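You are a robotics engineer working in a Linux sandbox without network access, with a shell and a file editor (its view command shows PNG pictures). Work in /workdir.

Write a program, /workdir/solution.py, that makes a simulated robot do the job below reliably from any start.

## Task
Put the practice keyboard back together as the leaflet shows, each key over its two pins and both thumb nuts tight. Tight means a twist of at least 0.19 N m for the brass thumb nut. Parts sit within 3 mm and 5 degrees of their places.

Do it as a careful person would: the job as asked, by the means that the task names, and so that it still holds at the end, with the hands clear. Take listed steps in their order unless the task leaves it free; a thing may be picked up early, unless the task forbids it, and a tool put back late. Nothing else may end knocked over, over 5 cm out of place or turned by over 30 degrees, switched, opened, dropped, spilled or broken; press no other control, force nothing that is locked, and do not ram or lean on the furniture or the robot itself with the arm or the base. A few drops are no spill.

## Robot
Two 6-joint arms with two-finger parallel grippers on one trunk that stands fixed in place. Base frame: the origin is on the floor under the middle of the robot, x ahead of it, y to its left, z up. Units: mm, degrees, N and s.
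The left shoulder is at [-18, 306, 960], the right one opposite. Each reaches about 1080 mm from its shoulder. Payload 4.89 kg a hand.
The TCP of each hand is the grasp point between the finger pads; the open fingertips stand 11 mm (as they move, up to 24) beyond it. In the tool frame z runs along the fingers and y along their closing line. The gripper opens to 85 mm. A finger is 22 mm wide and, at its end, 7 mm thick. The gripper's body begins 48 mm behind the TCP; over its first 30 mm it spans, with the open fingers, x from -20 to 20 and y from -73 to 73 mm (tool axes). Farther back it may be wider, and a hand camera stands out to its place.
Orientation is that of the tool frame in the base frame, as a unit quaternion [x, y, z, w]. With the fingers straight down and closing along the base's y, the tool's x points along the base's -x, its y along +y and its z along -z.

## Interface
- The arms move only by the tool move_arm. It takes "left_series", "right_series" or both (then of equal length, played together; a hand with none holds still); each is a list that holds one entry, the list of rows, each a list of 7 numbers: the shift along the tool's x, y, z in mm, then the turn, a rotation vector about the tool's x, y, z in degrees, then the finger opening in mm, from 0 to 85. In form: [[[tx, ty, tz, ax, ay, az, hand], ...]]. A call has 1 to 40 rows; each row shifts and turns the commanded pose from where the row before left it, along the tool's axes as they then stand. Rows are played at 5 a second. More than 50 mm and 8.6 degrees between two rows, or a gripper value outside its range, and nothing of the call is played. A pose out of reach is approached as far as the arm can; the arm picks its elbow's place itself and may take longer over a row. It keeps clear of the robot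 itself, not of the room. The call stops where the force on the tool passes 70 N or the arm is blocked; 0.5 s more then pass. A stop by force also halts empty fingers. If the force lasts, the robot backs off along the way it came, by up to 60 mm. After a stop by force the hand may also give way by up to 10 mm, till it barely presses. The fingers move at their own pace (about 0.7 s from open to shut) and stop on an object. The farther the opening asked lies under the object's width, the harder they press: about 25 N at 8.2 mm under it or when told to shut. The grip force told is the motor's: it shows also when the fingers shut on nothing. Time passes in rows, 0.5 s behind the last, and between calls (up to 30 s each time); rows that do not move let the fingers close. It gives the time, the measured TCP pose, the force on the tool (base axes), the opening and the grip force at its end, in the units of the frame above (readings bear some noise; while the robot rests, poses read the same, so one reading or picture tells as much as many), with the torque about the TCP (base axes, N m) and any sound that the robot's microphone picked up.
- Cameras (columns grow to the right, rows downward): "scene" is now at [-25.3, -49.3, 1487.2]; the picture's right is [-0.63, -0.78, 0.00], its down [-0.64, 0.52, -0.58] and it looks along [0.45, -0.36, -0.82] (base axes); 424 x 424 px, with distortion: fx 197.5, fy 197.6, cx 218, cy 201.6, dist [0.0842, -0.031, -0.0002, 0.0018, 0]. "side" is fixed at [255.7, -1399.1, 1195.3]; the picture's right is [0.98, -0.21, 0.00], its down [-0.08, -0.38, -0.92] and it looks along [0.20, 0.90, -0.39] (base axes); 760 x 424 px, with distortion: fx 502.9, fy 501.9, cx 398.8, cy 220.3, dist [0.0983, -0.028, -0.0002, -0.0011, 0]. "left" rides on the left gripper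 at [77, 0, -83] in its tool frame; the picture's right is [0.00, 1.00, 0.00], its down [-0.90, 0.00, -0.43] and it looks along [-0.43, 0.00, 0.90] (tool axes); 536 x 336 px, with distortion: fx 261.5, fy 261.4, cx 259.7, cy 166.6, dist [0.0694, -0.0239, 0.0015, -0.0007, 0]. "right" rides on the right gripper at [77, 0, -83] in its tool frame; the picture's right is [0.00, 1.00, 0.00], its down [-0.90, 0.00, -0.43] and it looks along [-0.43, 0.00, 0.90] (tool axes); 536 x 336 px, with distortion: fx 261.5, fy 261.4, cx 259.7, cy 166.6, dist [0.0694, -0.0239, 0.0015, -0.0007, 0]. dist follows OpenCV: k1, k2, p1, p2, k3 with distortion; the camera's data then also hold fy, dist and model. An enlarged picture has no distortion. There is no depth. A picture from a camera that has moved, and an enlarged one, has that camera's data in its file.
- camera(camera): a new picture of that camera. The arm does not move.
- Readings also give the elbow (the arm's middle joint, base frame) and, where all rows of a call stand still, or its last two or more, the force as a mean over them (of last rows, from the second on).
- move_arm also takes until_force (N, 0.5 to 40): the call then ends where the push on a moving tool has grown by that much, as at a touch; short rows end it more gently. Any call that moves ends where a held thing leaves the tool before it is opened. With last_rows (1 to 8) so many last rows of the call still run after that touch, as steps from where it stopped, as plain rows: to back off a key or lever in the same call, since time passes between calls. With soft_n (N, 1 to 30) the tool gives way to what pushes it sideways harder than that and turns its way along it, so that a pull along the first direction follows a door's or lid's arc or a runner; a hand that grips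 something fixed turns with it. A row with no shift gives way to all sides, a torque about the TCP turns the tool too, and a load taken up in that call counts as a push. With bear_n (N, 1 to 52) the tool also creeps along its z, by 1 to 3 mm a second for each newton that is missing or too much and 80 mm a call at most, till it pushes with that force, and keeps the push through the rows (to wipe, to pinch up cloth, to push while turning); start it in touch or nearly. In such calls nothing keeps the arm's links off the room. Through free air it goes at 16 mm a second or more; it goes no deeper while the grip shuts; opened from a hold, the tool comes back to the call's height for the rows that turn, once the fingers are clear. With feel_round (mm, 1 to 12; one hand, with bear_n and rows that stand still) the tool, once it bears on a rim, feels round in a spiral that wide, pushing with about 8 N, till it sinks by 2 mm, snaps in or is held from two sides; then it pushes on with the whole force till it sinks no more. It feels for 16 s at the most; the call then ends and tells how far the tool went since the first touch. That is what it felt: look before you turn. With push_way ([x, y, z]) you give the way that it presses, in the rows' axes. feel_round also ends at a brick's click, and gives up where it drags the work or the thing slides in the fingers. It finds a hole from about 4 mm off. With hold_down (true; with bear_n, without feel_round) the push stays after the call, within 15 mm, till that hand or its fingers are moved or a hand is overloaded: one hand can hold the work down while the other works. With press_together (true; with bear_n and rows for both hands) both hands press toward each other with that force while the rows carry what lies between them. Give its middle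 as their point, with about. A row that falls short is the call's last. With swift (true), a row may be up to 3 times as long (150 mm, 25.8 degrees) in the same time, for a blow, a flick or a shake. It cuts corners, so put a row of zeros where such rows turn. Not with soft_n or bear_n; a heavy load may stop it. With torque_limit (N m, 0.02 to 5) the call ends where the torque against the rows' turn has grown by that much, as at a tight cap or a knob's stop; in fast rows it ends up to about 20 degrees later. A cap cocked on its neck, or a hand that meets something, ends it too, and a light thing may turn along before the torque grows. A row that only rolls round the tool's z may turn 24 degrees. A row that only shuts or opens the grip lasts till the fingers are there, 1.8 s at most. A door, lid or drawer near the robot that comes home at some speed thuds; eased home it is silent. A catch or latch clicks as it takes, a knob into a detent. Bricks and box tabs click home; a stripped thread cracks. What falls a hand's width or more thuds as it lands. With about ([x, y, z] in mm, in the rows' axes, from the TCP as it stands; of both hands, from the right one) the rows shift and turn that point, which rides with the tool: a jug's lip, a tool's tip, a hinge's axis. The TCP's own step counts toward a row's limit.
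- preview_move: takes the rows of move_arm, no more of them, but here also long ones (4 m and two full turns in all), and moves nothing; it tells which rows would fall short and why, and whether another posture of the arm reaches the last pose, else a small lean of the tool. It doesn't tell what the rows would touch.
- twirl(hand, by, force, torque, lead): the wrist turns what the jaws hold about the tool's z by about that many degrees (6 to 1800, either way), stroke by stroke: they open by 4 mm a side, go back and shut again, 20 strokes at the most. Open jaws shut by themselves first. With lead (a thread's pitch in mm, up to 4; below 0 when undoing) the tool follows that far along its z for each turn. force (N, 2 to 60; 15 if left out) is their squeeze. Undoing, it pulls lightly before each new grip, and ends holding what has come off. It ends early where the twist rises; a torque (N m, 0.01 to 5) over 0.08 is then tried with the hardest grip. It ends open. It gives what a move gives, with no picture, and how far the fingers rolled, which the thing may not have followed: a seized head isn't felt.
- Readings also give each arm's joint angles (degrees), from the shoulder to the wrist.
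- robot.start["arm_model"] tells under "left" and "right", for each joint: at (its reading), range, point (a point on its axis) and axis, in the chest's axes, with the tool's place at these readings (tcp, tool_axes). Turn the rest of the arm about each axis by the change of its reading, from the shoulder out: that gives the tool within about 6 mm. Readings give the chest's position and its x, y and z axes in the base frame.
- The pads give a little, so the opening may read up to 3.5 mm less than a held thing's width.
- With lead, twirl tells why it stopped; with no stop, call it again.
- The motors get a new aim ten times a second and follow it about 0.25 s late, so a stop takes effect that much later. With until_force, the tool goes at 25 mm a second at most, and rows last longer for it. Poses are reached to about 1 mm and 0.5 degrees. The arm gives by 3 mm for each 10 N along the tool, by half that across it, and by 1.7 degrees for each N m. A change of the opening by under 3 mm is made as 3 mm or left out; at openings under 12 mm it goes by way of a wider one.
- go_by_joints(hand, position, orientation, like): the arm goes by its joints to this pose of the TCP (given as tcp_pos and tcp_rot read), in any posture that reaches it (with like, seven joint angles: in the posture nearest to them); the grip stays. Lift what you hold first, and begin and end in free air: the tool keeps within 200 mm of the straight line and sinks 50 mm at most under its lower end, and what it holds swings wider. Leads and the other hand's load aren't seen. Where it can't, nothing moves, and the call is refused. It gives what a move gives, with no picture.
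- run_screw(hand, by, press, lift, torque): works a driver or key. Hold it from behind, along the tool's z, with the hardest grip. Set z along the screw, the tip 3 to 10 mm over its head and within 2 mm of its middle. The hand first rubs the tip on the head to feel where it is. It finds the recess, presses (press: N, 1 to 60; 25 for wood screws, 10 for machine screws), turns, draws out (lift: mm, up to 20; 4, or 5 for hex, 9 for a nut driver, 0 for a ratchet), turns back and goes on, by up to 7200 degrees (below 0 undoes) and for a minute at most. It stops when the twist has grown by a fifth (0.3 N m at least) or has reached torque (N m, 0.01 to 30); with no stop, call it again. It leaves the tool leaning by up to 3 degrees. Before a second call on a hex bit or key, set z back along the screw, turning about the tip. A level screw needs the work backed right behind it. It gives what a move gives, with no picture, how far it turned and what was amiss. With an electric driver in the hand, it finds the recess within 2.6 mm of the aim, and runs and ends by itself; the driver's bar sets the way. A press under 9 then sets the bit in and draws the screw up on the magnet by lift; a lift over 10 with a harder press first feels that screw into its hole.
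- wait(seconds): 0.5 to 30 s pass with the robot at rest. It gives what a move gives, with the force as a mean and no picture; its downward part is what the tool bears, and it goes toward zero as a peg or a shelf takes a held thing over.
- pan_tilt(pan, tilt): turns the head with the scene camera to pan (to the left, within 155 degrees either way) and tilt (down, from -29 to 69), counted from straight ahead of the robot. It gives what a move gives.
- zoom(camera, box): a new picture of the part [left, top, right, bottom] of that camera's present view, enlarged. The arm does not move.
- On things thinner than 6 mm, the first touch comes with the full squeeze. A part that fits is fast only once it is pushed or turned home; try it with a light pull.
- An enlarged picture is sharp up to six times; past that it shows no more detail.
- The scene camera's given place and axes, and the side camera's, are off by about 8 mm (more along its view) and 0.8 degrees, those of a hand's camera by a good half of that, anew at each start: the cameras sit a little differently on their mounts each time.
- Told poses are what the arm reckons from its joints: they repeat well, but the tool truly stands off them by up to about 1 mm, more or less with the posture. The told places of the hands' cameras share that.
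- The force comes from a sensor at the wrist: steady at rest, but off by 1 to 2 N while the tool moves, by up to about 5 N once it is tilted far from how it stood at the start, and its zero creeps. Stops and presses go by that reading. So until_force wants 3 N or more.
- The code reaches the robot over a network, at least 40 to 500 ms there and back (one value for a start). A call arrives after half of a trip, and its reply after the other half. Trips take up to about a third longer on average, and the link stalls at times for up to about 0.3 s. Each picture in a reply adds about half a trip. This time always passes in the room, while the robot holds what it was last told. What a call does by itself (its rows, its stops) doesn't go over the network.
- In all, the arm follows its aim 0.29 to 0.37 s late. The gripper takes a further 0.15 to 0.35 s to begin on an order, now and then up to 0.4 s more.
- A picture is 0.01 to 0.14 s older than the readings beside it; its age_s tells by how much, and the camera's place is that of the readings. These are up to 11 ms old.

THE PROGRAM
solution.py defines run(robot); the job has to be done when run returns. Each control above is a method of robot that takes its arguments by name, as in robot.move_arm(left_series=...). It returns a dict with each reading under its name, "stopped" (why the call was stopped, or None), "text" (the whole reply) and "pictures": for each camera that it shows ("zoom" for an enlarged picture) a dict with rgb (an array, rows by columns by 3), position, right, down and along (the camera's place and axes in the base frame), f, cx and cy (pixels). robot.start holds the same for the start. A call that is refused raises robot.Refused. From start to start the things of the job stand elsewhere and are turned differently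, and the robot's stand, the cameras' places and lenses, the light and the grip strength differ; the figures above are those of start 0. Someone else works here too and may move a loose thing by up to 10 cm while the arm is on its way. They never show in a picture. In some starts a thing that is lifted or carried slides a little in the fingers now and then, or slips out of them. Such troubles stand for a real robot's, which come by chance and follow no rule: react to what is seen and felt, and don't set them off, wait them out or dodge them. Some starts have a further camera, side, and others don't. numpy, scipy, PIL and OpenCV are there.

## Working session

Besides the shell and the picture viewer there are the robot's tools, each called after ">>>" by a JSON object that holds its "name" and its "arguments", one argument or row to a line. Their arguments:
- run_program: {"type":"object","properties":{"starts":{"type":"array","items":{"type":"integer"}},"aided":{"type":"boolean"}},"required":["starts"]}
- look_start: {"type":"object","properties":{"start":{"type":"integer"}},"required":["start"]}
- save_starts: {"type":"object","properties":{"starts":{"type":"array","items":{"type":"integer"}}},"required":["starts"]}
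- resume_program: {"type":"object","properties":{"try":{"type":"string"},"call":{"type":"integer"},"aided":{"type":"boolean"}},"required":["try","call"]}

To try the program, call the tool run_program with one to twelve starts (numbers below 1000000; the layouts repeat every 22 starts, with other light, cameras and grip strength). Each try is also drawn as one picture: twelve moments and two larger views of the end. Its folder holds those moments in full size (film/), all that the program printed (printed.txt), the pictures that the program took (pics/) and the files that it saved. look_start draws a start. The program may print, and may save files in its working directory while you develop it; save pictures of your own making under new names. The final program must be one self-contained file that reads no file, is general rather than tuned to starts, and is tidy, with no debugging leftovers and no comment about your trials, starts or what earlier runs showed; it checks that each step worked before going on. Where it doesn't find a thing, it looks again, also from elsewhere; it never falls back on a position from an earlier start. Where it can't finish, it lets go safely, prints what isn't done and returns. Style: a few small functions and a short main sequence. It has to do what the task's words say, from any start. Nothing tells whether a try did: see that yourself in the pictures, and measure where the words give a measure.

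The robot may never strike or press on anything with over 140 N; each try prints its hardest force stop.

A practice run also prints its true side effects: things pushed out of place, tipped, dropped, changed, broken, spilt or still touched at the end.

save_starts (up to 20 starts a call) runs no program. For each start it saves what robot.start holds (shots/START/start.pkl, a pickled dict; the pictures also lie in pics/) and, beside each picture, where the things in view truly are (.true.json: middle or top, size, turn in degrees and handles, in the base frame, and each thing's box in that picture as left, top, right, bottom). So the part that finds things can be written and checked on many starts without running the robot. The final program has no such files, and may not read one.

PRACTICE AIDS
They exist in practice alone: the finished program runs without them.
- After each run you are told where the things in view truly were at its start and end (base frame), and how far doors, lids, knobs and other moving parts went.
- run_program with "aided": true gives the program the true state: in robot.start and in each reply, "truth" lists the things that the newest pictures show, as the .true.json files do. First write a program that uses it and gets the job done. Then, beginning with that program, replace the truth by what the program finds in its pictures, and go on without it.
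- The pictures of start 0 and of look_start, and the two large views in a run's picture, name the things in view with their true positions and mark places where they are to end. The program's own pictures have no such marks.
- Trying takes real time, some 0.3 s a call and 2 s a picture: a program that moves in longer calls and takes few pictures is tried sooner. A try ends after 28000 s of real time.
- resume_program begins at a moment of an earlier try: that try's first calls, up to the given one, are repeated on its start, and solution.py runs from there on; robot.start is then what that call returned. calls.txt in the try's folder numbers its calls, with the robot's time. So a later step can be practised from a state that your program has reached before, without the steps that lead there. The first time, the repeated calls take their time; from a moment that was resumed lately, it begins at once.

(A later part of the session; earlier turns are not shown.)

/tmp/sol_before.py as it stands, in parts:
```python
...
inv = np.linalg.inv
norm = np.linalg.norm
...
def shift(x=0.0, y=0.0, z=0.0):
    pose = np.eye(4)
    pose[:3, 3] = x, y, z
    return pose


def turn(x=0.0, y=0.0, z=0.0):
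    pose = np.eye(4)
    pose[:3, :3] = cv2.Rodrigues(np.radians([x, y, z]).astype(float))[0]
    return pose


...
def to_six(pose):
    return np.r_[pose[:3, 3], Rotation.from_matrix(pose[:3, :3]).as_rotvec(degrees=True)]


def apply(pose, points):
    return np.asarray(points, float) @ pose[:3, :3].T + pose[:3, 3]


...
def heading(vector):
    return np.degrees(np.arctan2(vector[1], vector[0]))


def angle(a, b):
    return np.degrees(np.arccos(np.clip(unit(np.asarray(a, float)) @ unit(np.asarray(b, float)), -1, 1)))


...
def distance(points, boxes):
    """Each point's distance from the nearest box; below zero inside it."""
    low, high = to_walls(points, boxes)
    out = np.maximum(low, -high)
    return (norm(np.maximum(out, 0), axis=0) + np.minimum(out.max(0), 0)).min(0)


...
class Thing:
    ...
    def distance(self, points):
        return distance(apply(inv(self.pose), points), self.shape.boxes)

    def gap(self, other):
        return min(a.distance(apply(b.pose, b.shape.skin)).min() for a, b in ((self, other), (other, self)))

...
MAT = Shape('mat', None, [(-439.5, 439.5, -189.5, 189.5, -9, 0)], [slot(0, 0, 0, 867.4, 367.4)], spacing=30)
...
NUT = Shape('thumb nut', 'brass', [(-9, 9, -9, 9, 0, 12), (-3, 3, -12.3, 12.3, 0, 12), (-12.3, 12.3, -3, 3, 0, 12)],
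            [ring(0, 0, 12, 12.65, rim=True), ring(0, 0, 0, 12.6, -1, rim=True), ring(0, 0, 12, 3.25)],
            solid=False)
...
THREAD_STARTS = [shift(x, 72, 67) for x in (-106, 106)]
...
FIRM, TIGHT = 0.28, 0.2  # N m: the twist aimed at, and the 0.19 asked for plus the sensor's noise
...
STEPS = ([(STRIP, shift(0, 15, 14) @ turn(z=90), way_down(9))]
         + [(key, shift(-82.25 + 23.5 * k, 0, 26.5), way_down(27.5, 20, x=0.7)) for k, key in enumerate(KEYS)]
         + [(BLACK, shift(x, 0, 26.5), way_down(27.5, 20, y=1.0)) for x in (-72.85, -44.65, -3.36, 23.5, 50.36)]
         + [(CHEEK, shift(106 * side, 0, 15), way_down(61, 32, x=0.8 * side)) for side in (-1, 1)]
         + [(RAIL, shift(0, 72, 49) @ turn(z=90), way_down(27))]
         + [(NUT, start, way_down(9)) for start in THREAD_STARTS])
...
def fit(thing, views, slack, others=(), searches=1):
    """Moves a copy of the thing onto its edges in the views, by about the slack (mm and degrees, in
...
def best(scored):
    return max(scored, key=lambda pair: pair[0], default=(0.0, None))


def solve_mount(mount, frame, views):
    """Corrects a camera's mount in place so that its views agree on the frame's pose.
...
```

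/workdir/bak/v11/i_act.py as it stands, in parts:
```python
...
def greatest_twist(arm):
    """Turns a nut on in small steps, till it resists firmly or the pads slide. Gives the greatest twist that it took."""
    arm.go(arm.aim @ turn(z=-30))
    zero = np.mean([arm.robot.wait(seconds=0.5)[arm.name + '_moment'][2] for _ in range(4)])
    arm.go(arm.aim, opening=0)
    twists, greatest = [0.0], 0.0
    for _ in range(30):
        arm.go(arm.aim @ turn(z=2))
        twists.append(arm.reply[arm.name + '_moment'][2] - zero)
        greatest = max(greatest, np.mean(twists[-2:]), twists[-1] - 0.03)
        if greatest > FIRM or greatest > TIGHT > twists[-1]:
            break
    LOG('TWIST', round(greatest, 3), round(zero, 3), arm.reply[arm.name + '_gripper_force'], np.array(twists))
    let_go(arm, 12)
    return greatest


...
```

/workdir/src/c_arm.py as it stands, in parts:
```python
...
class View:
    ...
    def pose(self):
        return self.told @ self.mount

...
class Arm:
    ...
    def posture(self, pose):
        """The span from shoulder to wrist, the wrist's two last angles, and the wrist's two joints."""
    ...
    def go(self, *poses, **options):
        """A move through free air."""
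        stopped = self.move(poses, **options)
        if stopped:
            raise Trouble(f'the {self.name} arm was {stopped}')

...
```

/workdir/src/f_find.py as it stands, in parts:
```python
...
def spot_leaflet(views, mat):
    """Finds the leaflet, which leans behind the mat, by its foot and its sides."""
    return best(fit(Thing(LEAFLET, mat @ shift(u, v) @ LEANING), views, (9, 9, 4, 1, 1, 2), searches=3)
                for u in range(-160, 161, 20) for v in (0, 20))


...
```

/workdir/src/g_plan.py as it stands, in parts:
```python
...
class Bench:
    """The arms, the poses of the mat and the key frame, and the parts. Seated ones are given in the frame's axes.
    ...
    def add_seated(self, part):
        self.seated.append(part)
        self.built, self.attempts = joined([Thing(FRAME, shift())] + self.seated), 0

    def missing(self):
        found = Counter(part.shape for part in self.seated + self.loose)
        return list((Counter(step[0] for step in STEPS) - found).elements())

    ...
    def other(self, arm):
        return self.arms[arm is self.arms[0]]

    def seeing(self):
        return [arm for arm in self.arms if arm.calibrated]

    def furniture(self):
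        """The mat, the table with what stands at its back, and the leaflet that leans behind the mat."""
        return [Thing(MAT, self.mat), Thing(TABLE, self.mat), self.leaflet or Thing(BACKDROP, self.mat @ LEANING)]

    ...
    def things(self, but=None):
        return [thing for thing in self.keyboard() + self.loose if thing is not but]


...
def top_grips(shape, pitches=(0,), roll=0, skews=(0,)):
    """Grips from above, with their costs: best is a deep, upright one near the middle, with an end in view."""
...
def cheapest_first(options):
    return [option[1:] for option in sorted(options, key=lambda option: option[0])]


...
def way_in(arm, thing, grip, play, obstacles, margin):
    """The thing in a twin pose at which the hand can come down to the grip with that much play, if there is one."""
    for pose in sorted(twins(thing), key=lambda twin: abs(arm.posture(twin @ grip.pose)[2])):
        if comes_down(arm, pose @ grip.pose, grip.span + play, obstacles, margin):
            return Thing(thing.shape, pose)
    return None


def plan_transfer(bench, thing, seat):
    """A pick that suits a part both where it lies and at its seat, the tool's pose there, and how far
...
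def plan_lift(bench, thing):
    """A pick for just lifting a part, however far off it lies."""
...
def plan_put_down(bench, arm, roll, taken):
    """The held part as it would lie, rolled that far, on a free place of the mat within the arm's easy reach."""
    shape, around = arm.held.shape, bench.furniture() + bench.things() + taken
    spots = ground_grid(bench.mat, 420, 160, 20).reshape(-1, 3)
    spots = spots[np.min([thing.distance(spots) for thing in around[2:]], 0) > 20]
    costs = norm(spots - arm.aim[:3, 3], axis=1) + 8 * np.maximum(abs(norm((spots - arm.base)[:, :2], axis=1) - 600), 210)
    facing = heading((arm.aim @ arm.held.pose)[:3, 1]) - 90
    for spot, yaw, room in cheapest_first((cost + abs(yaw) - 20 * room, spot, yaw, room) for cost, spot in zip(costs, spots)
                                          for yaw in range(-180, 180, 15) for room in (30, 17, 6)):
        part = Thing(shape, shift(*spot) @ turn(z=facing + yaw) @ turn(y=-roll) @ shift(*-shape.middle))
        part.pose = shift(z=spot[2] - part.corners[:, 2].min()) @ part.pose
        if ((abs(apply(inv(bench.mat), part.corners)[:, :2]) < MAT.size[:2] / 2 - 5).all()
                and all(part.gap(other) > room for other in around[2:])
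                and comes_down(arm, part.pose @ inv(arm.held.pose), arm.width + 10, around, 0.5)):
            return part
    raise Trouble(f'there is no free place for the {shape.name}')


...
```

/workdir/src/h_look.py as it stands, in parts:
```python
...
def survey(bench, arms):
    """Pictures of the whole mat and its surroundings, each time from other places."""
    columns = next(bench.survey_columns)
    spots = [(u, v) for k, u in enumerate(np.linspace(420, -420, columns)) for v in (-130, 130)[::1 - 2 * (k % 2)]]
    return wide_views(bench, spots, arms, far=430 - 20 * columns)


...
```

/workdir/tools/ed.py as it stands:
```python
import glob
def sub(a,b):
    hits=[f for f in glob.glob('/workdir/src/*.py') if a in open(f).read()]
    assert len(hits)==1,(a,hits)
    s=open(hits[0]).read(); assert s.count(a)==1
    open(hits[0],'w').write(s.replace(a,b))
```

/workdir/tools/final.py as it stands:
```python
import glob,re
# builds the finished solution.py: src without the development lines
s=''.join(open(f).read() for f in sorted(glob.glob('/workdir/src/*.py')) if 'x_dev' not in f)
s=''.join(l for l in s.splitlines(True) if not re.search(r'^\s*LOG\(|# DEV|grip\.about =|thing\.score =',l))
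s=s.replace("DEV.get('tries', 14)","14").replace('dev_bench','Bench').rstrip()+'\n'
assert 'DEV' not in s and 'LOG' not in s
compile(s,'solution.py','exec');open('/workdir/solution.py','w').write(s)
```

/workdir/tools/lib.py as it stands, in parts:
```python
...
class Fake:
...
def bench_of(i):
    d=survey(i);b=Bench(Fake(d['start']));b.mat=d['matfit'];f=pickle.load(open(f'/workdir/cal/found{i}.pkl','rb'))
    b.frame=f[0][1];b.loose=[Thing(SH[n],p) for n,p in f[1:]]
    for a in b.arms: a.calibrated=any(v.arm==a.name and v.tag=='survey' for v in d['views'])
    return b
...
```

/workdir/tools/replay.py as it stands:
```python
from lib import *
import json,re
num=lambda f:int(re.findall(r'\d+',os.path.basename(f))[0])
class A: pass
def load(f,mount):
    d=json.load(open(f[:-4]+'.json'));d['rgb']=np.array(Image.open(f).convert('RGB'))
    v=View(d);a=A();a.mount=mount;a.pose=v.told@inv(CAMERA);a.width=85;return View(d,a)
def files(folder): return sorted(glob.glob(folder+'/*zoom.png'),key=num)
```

```bash
cd /workdir && cat > tools/t71.py <<'EOF'
from replay import *
D='/workdir/keep039/039_start145/pics'
fs=files(D)
R,L=np.eye(4),np.eye(4)
views=[load(f,L if k==2 or 10<=k<19 else R) for k,f in enumerate(fs[:25])]
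frame=shift(689,-119,762)@turn(z=-134)
for m,vs in ((L,views[13:19]),(R,views[19:25])):
    frame,n=solve_mount(m,solve_mount(m,frame,vs)[0],vs);print(n,to_six(m),to_six(frame))
m0=survey(13)['matfit']
s,mat=best(fit(Thing(MAT, m0 @ shift(u, v)), views[3:13], (12, 12, 0.5, 0.05, 0.05, 1), searches=4) for u in range(-75, 76, 25) for v in (0, -25, 25))
mat=shift(*mat.pose[:3, 3]) @ turn(z=heading(mat.pose[:3, 0]));print(s,to_six(mat))
s,leaf=spot_leaflet(views[3:13],mat);print(s,to_six(inv(mat)@leaf.pose))
b=Bench(Fake(survey(13)['start']));b.mat=mat;b.frame=frame;b.leaflet=leaf if s>.5 else None
for a in b.arms:a.calibrated=True;print(a.name,a.base)
for s in STEPS[:17]: b.add_seated(Thing(s[0],s[1]))
vs=[load(f'{D}/{n}_zoom.png',L) for n in (1703,1706)]
s,nut=best(fit(Thing(NUT,shift(x,y,759)),vs,(5,5,1,.1,.1,.1),searches=2) for x in range(700,800,15) for y in range(0,90,15));print(s,to_six(nut.pose),apply(inv(mat),nut.middle))
b.loose=[nut]
pickle.dump(dict(mat=mat,frame=frame,leaf=b.leaflet and leaf.pose,nut=nut.pose),open(D+'/../state.pkl','wb'))
around=b.furniture()+b.things(but=nut)
for a in b.arms:
    g=cheapest_first(top_grips(NUT))[0][0]
    for t in [nut]+[Thing(NUT,frame@shift(z=2.5)@s) for s in THREAD_STARTS]:
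        print(a.name,t.middle,apply(inv(mat),t.middle),bool(way_in(a,t,g,4,around,.6)),a.posture(t.pose@g.pose)[0],[round(o.distance(a.posture(t.pose@g.pose)[3]).min()) for o in around])
print(plan_transfer(b,nut,THREAD_STARTS[0]))
EOF
cd tools; python t71.py
```

```text
6 [ 4.63 -4.37  3.49  0.11  0.38 -0.2 ] [ 689.37 -118.24  762.07    0.24    0.01 -134.11]
6 [  1.78  -3.07 -13.02   0.09  -0.53   0.06] [ 689.71 -117.34  761.54    0.25   -0.13 -134.12]
0.8232694962661449 [697.59  -9.47 758.39   0.     0.   -44.97]
0.8779753706105881 [ 60.86 205.21  -3.91 -30.18  -0.09   1.7 ]
right [  60.1 -419.9  959.9]
left [ 60.1 420.1 959.9]
0.2134578146708145 [797.19  17.6  758.47   0.     0.    -0.  ] [51.33 89.55  6.08]
right [797.19  17.6  764.47] [51.33 89.55  6.08] True 761.5344455325576 [269, 268, 237, 210, 217]
right [814.9  -91.35 837.52] [140.86  24.98  79.13] True 737.2740146670276 [342, 351, 332, 277, 262]
right [ 667.3  -243.53  837.01] [ 143.99 -186.99   78.62] True 551.9919834579621 [341, 350, 515, 277, 262]
left [797.19  17.6  764.47] [51.33 89.55  6.08] True 744.3392620228848 [269, 268, 237, 219, 217]
left [814.9  -91.35 837.52] [140.86  24.98  79.13] False 824.0814288275965 [342, 351, 332, 277, 262]
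left [ 667.3  -243.53  837.01] [ 143.99 -186.99   78.62] False 812.088931042443 [341, 350, 515, 277, 262]
(Pick(arm=<lib.Arm object at 0x7f4b7fb31be0>, part=<lib.Thing object at 0x7f4b7fb9ee70>, grip=<lib.Grip object at 0x7f4b7fb66270>, play=14), array([[ -0.96,  -0.27,   0.  , 814.82],
       [ -0.27,   0.96,  -0.  , -91.34],
       [ -0.  ,  -0.  ,  -1.  , 858.36],
       [  0.  ,   0.  ,   0.  ,   1.  ]]), 2.5)
```

```bash
cd /workdir/tools && sed -i 's/range(700,800,15) for y in range(0,90,15)/range(700,860,15) for y in range(0,160,15)/' t71.py && python t71.py
```

```text
6 [ 4.63 -4.37  3.49  0.11  0.38 -0.2 ] [ 689.37 -118.24  762.07    0.24    0.01 -134.11]
6 [  1.78  -3.07 -13.02   0.09  -0.53   0.06] [ 689.71 -117.34  761.54    0.25   -0.13 -134.12]
0.8232694962661449 [697.59  -9.47 758.39   0.     0.   -44.97]
0.8779753706105881 [ 60.86 205.21  -3.91 -30.18  -0.09   1.7 ]
right [  60.1 -419.9  959.9]
left [ 60.1 420.1 959.9]
0.6009972279816023 [793.8   97.71 759.38  -0.02   0.    -0.  ] [ -7.69 143.82   6.99]
right [793.8   97.71 765.38] [ -7.69 143.82   6.99] False 802.1338529951003 [270, 227, 189, 220, 252]
right [814.9  -91.35 837.52] [140.86  24.98  79.13] True 737.2740146670276 [342, 351, 332, 277, 262]
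right [ 667.3  -243.53  837.01] [ 143.99 -186.99   78.62] True 551.9919834579621 [341, 350, 515, 277, 262]
left [793.8   97.71 765.38] [ -7.69 143.82   6.99] True 706.3002438405717 [270, 227, 189, 241, 266]
left [814.9  -91.35 837.52] [140.86  24.98  79.13] False 824.0814288275965 [342, 351, 332, 277, 262]
left [ 667.3  -243.53  837.01] [ 143.99 -186.99   78.62] False 812.088931042443 [341, 350, 515, 277, 262]
None
```

```bash
cd /workdir && for s in 151 142; do awk '{print $4}' runs/039_start$s/calls.txt | uniq -c | awk '{printf "%s%s ", substr($2,1,1), $1}' | tail -c 420; echo; done; nproc
cat > tools/t72.py <<'EOF'
# deadlocks: a part anywhere on the mat -> lift -> put down -> is there a transfer?
from lib import *
import lib, multiprocessing as mp
lib.LOG=lambda *a,**k:None
def one(i):
    rng=np.random.default_rng(i);out=[]
    b=bench_of(i);d=survey(i)
    s,leaf=spot_leaflet([v for v in d['views'] if v.tag=='survey'],b.mat);b.leaflet=leaf if s>.5 else None
    n=0
    for k,(shape,seat,_) in enumerate(STEPS):
        own=[t for t in b.loose if t.shape is shape]
        if own:b.loose.remove(own[0])
        if k in (0,1,8,9,13,14,15,16,17,18):
            got=0
            for _ in range(60):
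                t=Thing(shape,b.mat@shift(rng.uniform(-420,420),rng.uniform(-170,170))@turn(z=rng.uniform(0,360)))
                if min(t.gap(o) for o in b.things()+b.furniture()[2:])<8: continue
                if plan_transfer(b,t,seat): continue
                trail=[]
                for rep in range(3):
                    p=plan_lift(b,t)
                    if not p: trail.append('nolift');break
                    a=p.arm;a.held=Thing(shape,p.grip.held);a.aim=shift(z=100)@p.part.pose@p.grip.pose
                    try: t=plan_put_down(b,a,0,[])
                    except Trouble: trail.append('noplace');a.held=None;break
                    a.held=None
                    if plan_transfer(b,t,seat): trail.append('ok');break
                    trail.append(a.name)
                if trail==['nolift']: continue
                n+=1;got+=1
                if trail!=['ok']: out.append((k,trail))
                if got>=3:break
        b.add_seated(Thing(shape,seat))
    return i,n,[a.name[0] for a in b.seeing()],out
if __name__=='__main__':
    with mp.Pool(os.cpu_count()) as P:
        for r in P.imap(one,range(22)): print(*r,flush=True)
EOF
cd tools; export OMP_NUM_THREADS=1 OPENBLAS_NUM_THREADS=1; time timeout 3000 python t72.py > ../view/t72_old.txt; cat ../view/t72_old.txt
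```

```text
1 m1 z1 m1 z1 m3 p1 m1 z1 p1 m1 z1 p1 m1 z1 p1 m1 z1 p4 m2 z1 m5 z1 m1 z1 m1 z1 m1 z1 m1 z1 m3 p1 m1 z1 p1 m1 z1 p1 m1 z1 p1 m1 z1 p2 m2 z1 m5 z1 m1 z1 m1 z1 m1 z1 m1 z1 m1 z1 m3 p1 m1 z1 p1 m1 z1 p1 m1 z1 p1 m1 z1 p2 m2 z1 m5 z1 m1 z1 m3 p1 m1 z1 p1 m1 z1 p1 m2 z1 m1 t1 p1 m3 z1 m1 t1 p1 m3 z1 m1 t1 p1 m3 z1 m2 w4 m4 p1 m3 z1 m1 t1 p1 m3 z1 m1 t1 p1 m3 z1 m1 t1 p1 m3 z1 m2 w4 m10 p1 m3 z1 m2 w4 m7 p1 m3 z1 m2 w4 m6 
 m1 z1 p1 m1 z1 p21 m2 z1 m5 z1 m1 z1 m3 p1 m1 z1 p1 m1 z1 p1 m1 z1 p1 m1 z1 p4 m2 z1 m5 z1 m1 z1 m3 p1 m1 z1 p1 m1 z1 p1 m1 z1 p1 m1 z1 p2 m2 z1 m5 z1 m1 z1 m1 z1 m1 z1 m4 p1 m1 z1 p1 m1 z1 p1 m1 z1 p1 m1 z1 p2 m2 z1 m5 z1 m1 z1 m1 z1 m3 p1 m1 z1 p1 m1 z1 p1 m2 z1 m1 t1 p1 m3 z1 m1 t1 p1 m3 z1 m1 t1 p1 m3 z1 m2 w4 m6 p1 m3 z1 m2 w4 m7 p1 m3 z1 m2 w4 m4 p1 m3 z1 m1 t1 p1 m3 z1 m1 t1 p1 m3 z1 m1 t1 p1 m3 z1 m2 w4 m20 
2
Still running in the background as job /tmp/bash_jobs.1000/b3671ca75820 (pid 6509).
```

```bash
cd /workdir && cp bak/v11/i_act.py src/i_act.py && cat > tools/e10.py <<'EOF'
from ed import *
sub('''    """Turns a nut on in small steps, till it resists firmly or the pads slide. Gives the greatest twist that it took."""
    arm.go(arm.aim @ turn(z=-30))
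''','''    """Turns a nut on in small steps till it resists firmly, or, once the pads have slid over a corner, till it is
    just tight. Gives the greatest twist that it took."""
    arm.go(arm.aim @ turn(z=-40))
''')
sub('''    twists, greatest = [0.0], 0.0
    for _ in range(30):
        arm.go(arm.aim @ turn(z=2))
        twists.append(arm.reply[arm.name + '_moment'][2] - zero)
        greatest = max(greatest, np.mean(twists[-2:]), twists[-1] - 0.03)
        if greatest > FIRM or greatest > TIGHT > twists[-1]:
            break
''','''    twists, greatest = [0.0], 0.0
    for enough in [FIRM] * 26 + [TIGHT] * 26:
        arm.go(arm.aim @ turn(z=2))
        twists.append(arm.reply[arm.name + '_moment'][2] - zero)
        twist = max(np.mean(twists[-2:]), twists[-1] - 0.03)
        greatest = max(greatest, twist)
        if twist > enough:
            break
''')
sub('''    """The held part as it would lie, rolled that far, on a free place of the mat within the arm's easy reach."""
''','''    """The held part as it would lie, rolled that far, on a free place of the mat within easy reach
    of this arm and of the one nearest to the next seat."""
''')
sub('''    costs = norm(spots - arm.aim[:3, 3], axis=1) + 8 * np.maximum(abs(norm((spots - arm.base)[:, :2], axis=1) - 600), 210)
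''','''    fitter = min(bench.seeing(), key=lambda other: norm(bench.next_seat()[:3, 3] - other.base))
    stretch = [abs(norm((spots - other.base)[:, :2], axis=1) - 600) for other in (arm, fitter)]
    costs = norm(spots - arm.aim[:3, 3], axis=1) + 8 * np.maximum(stretch[0], 210) + 3 * np.maximum(stretch[1], 120)
''')
sub('''    def missing(self):
''','''    def next_seat(self):
        return self.frame @ STEPS[min(len(self.seated), len(STEPS) - 1)][1]

    def missing(self):
''')
EOF
cd tools && python e10.py; cat ../view/t72_old.txt
```

```text
0 2 ['r'] []
1 10 ['r', 'l'] []
2 8 ['r', 'l'] []
3 0 ['r'] []
4 11 ['r', 'l'] []
5 1 ['r', 'l'] []
6 1 ['r'] []
7 1 ['r'] []
8 20 ['r', 'l'] []
9 27 ['r', 'l'] [(15, ['left', 'left', 'left'])]
10 0 ['r'] []
11 1 ['r', 'l'] []
12 15 ['r', 'l'] []
13 13 ['r', 'l'] [(17, ['left', 'left', 'left'])]
14 18 ['r', 'l'] []
15 11 ['r', 'l'] []
```

```bash
cd /workdir/tools; tail -6 ../view/t72_old.txt; export OMP_NUM_THREADS=1 OPENBLAS_NUM_THREADS=1; sed -i 's/P.imap(one,range(22))/P.imap(one,[int(a) for a in sys.argv[1:]])/; s/if got>=3:break/if got>=8:break/' t72.py; timeout 3000 python t72.py 9 13 8 12 14 15 16 18 21 1 2 4 > ../view/t72_new.txt; cat ../view/t72_new.txt
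```

```text
16 12 ['r', 'l'] [(13, ['right', 'right', 'right']), (15, ['right', 'right', 'right'])]
17 0 ['r'] []
18 16 ['r', 'l'] [(14, ['right', 'right', 'right']), (14, ['right', 'right', 'right'])]
19 1 ['r'] []
20 0 ['r', 'l'] []
21 10 ['r'] []
9 40 ['r', 'l'] []
13 24 ['r', 'l'] []
8 27 ['r', 'l'] []
12 21 ['r', 'l'] []
14 28 ['r', 'l'] []
15 21 ['r', 'l'] []
16 19 ['r', 'l'] [(13, ['right', 'right', 'right']), (15, ['right', 'right', 'right'])]
18 26 ['r', 'l'] [(14, ['right', 'right', 'right'])]
21 20 ['r'] []
1 17 ['r', 'l'] []
2 12 ['r', 'l'] []
4 15 ['r', 'l'] []
```

```bash
cd /workdir/tools; export OMP_NUM_THREADS=1 OPENBLAS_NUM_THREADS=1; sed -e "s/trail.append(a.name)/trail.append((a.name,[round(norm((t.middle-x.base)[:2])) for x in b.arms],[round(norm((b.next_seat()[:3,3]-x.base)[:2])) for x in b.arms],apply(inv(b.mat),t.middle).round()[:2].tolist(),round(heading(t.pose[:3,1])),[[g.about for c,g in top_grips(shape,(0,-10,10,-20,20)) if way_in(x,Thing(shape,b.frame@shift(z=6.5)@seat),g,4,b.furniture()+b.things(),.6)][:14] for x in b.arms] if rep==2 else 0))/" t72.py > t73.py; timeout 560 python t73.py 16 18
```

```text
16 19 ['r', 'l'] [(13, [('right', [713, 1025], [661, 850], [220.0, -120.0], -176, 0), ('right', [713, 1025], [661, 850], [220.0, -120.0], -176, 0), ('right', [713, 1025], [661, 850], [220.0, -120.0], -176, [[(-10, 9, 0, 0, 0, 0), (-10, 9, 0, -10, 0, 0), (-10, 9, 0, 10, 0, 0), (-10, 9, 0, -20, 0, 0), (-10, 9, 0, 20, 0, 0), (-10, 7, 0, 0, 0, 0), (-10, 7, 0, -10, 0, 0), (-10, 7, 0, 10, 0, 0), (-10, 7, 0, -20, 0, 0), (-10, 7, 0, 20, 0, 0), (-10, 5.5, 0, 0, 0, 0), (-10, 5.5, 0, -10, 0, 0), (-10, 5.5, 0, 10, 0, 0), (-10, 5.5, 0, -20, 0, 0)], [(-10, 9, 0, 0, 0, 0), (-10, 9, 0, -10, 0, 0), (-10, 9, 0, 10, 0, 0), (-10, 9, 0, -20, 0, 0), (-10, 9, 180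, 0, 0, 0), (-10, 9, 180, -10, 0, 0), (-10, 9, 180, 10, 0, 0), (-10, 9, 180, 20, 0, 0), (-10, 7, 0, 0, 0, 0), (-10, 7, 0, -10, 0, 0), (-10, 7, 0, 10, 0, 0), (-10, 7, 0, -20, 0, 0), (-10, 7, 180, 0, 0, 0), (-10, 7, 180, -10, 0, 0)]])]), (15, [('right', [713, 1025], [654, 897], [220.0, -120.0], 175, 0), ('right', [713, 1025], [654, 897], [220.0, -120.0], 175, 0), ('right', [713, 1025], [654, 897], [220.0, -120.0], 175, [[(-60, 7, 0, 0, 0, 0), (-60, 7, 0, -10, 0, 0), (-60, 7, 0, 10, 0, 0), (-60, 7, 0, -20, 0, 0), (-60, 7, 0, 20, 0, 0), (-60, 5.5, 0, 0, 0, 0), (-60, 5.5, 0, -10, 0, 0), (-60, 5.5, 0, 10, 0, 0), (-60, 5.5, 0, -20, 0, 0), (-60, 5.5, 0, 20, 0, 0), (-50, 7, 0, 0, 0, 0), (-50, 7, 0, -10, 0, 0), (-50, 7, 0, 10, 0, 0), (-50, 7, 0, -20, 0, 0)], [(-60, 7, 0, 0, 0, 0), (-60, 7, 0, -10, 0, 0), (-60, 7, 0, -20, 0, 0), (-60, 7, 180, 0, 0, 0), (-60, 7, 180, 10, 0, 0), (-60, 7, 180, 20, 0, 0), (-60, 5.5, 0, 0, 0, 0), (-60, 5.5, 0, -10, 0, 0), (-60, 5.5, 0, -20, 0, 0), (-60, 5.5, 180, 0, 0, 0), (-60, 5.5, 180, 10, 0, 0), (-60, 5.5, 180, 20, 0, 0), (-50, 7, 0, 0, 0, 0), (-50, 7, 0, -10, 0, 0)]])])]
18 26 ['r', 'l'] [(14, [('right', [724, 936], [687, 842], [180.0, -100.0], 3, 0), ('right', [724, 936], [687, 842], [180.0, -100.0], 3, 0), ('right', [724, 936], [687, 842], [180.0, -100.0], 3, [[(-60, 7, 180, 0, 0, 0), (-60, 7, 180, -10, 0, 0), (-60, 7, 180, 10, 0, 0), (-60, 7, 180, -20, 0, 0), (-60, 7, 180, 20, 0, 0), (-60, 5.5, 180, 0, 0, 0), (-60, 5.5, 180, -10, 0, 0), (-60, 5.5, 180, 10, 0, 0), (-60, 5.5, 180, -20, 0, 0), (-60, 5.5, 180, 20, 0, 0), (-50, 7, 180, 0, 0, 0), (-50, 7, 180, -10, 0, 0), (-50, 7, 180, 10, 0, 0), (-50, 7, 180, -20, 0, 0)], [(-60, 7, 0, 0, 0, 0), (-60, 7, 0, 10, 0, 0), (-60, 7, 0, 20, 0, 0), (-60, 7, 180, 0, 0, 0), (-60, 7, 180, -10, 0, 0), (-60, 7, 180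, -20, 0, 0), (-60, 5.5, 0, 0, 0, 0), (-60, 5.5, 0, 10, 0, 0), (-60, 5.5, 0, 20, 0, 0), (-60, 5.5, 180, 0, 0, 0), (-60, 5.5, 180, -10, 0, 0), (-60, 5.5, 180, -20, 0, 0), (-50, 7, 0, 0, 0, 0), (-50, 7, 0, 10, 0, 0)]])])]
```

```bash
cd /workdir/tools && cat > e11.py <<'EOF'
from ed import *
sub('''    of this arm and of the one nearest to the next seat."""
''','''    of this arm and of the one nearest to the next seat, and not back to front to that seat."""
''')
sub('''    fitter = min(bench.seeing(), key=lambda other: norm(bench.next_seat()[:3, 3] - other.base))
''','''    seat = bench.next_seat()
    fitter = min(bench.seeing(), key=lambda other: norm(seat[:3, 3] - other.base))
''')
sub('''    facing = heading((arm.aim @ arm.held.pose)[:3, 1]) - 90
    for spot, yaw, room in cheapest_first((cost + abs(yaw) - 20 * room, spot, yaw, room) for cost, spot in zip(costs, spots)
                                          for yaw in range(-180, 180, 15) for room in (30, 17, 6)):
''','''    facing = heading((arm.aim @ arm.held.pose)[:3, 1]) - 90
    yaws = {yaw: abs(yaw) + 2 * max(angle(turn(z=facing + yaw)[:3, 1], seat[:3, 1]), 110) for yaw in range(-180, 180, 15)}
    for spot, yaw, room in cheapest_first((cost + yaws[yaw] - 20 * room, spot, yaw, room) for cost, spot in zip(costs, spots)
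                                          for yaw in yaws for room in (30, 17, 6)):
''')
EOF
python e11.py; export OMP_NUM_THREADS=1 OPENBLAS_NUM_THREADS=1; sed -i 's/for _ in range(60)/for _ in range(100)/' t72.py; timeout 3000 python t72.py 16 18 9 13 8 12 14 15 21 1 2 4 0 3 5 6 7 10 11 17 19 20 > ../view/t72_new.txt; cat ../view/t72_new.txt
```

```text
Still running in the background as job /tmp/bash_jobs.1000/65161fd6dfcf (pid 6650).
```

```bash
cd /workdir; cat view/t72_new.txt; python tools/final.py; awk 'length>125' solution.py; mkdir -p bak/v12; cp src/* bak/v12/; diff bak/solution_039.py solution.py
```

```text
16 28 ['r', 'l'] []
18 26 ['r', 'l'] []
9 45 ['r', 'l'] []
13 22 ['r', 'l'] []
8 37 ['r', 'l'] []
12 33 ['r', 'l'] []
14 32 ['r', 'l'] []
15 26 ['r', 'l'] []
21 24 ['r'] []
1 25 ['r', 'l'] []
2 20 ['r', 'l'] []
4 29 ['r', 'l'] []
0 1 ['r'] []
3 0 ['r'] []
5 1 ['r', 'l'] []
6 3 ['r'] []
7 1 ['r'] []
10 2 ['r'] []
11 4 ['r', 'l'] []
17 1 ['r'] []
19 1 ['r'] []
20 0 ['r', 'l'] []
753a754,756
>     def next_seat(self):
>         return self.frame @ STEPS[min(len(self.seated), len(STEPS) - 1)][1]
> 
919c922,923
<     """The held part as it would lie, rolled that far, on a free place of the mat within the arm's easy reach."""
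---
>     """The held part as it would lie, rolled that far, on a free place of the mat within easy reach
>     of this arm and of the one nearest to the next seat, and not back to front to that seat."""
923c927,930
<     costs = norm(spots - arm.aim[:3, 3], axis=1) + 8 * np.maximum(abs(norm((spots - arm.base)[:, :2], axis=1) - 600), 210)
---
>     seat = bench.next_seat()
>     fitter = min(bench.seeing(), key=lambda other: norm(seat[:3, 3] - other.base))
>     stretch = [abs(norm((spots - other.base)[:, :2], axis=1) - 600) for other in (arm, fitter)]
>     costs = norm(spots - arm.aim[:3, 3], axis=1) + 8 * np.maximum(stretch[0], 210) + 3 * np.maximum(stretch[1], 120)
925,926c932,934
<     for spot, yaw, room in cheapest_first((cost + abs(yaw) - 20 * room, spot, yaw, room) for cost, spot in zip(costs, spots)
<                                           for yaw in range(-180, 180, 15) for room in (30, 17, 6)):
---
>     yaws = {yaw: abs(yaw) + 2 * max(angle(turn(z=facing + yaw)[:3, 1], seat[:3, 1]), 110) for yaw in range(-180, 180, 15)}
>     for spot, yaw, room in cheapest_first((cost + yaws[yaw] - 20 * room, spot, yaw, room) for cost, spot in zip(costs, spots)
>                                           for yaw in yaws for room in (30, 17, 6)):
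1454,1456c1462,1465
< def greatest_twist(arm, back, greatest):
<     """Turns a nut on in small steps, till it resists firmly or the pads slide. Gives the greatest twist so far."""
<     arm.go(arm.aim @ turn(z=-back))
---
> def greatest_twist(arm):
>     """Turns a nut on in small steps till it resists firmly, or, once the pads have slid over a corner, till it is
>     just tight. Gives the greatest twist that it took."""
>     arm.go(arm.aim @ turn(z=-40))
1459,1460c1468,1469
<     twists = [0.0]
<     for _ in range(30):
---
>     twists, greatest = [0.0], 0.0
>     for enough in [FIRM] * 26 + [TIGHT] * 26:
1463,1464c1472,1474
<         greatest = max(greatest, np.mean(twists[-2:]), twists[-1] - 0.03)
<         if greatest > FIRM or greatest > TIGHT and twists[-1] < max(twists) - 0.06:
---
>         twist = max(np.mean(twists[-2:]), twists[-1] - 0.03)
>         greatest = max(greatest, twist)
>         if twist > enough:
1478,1482c1488
<     twist = 0.0
<     for back in (30, 15, 0):
<         twist = greatest_twist(surround(bench, nut), back, twist)
<         if twist > FIRM:
<             break
---
>     twist = greatest_twist(surround(bench, nut))
```

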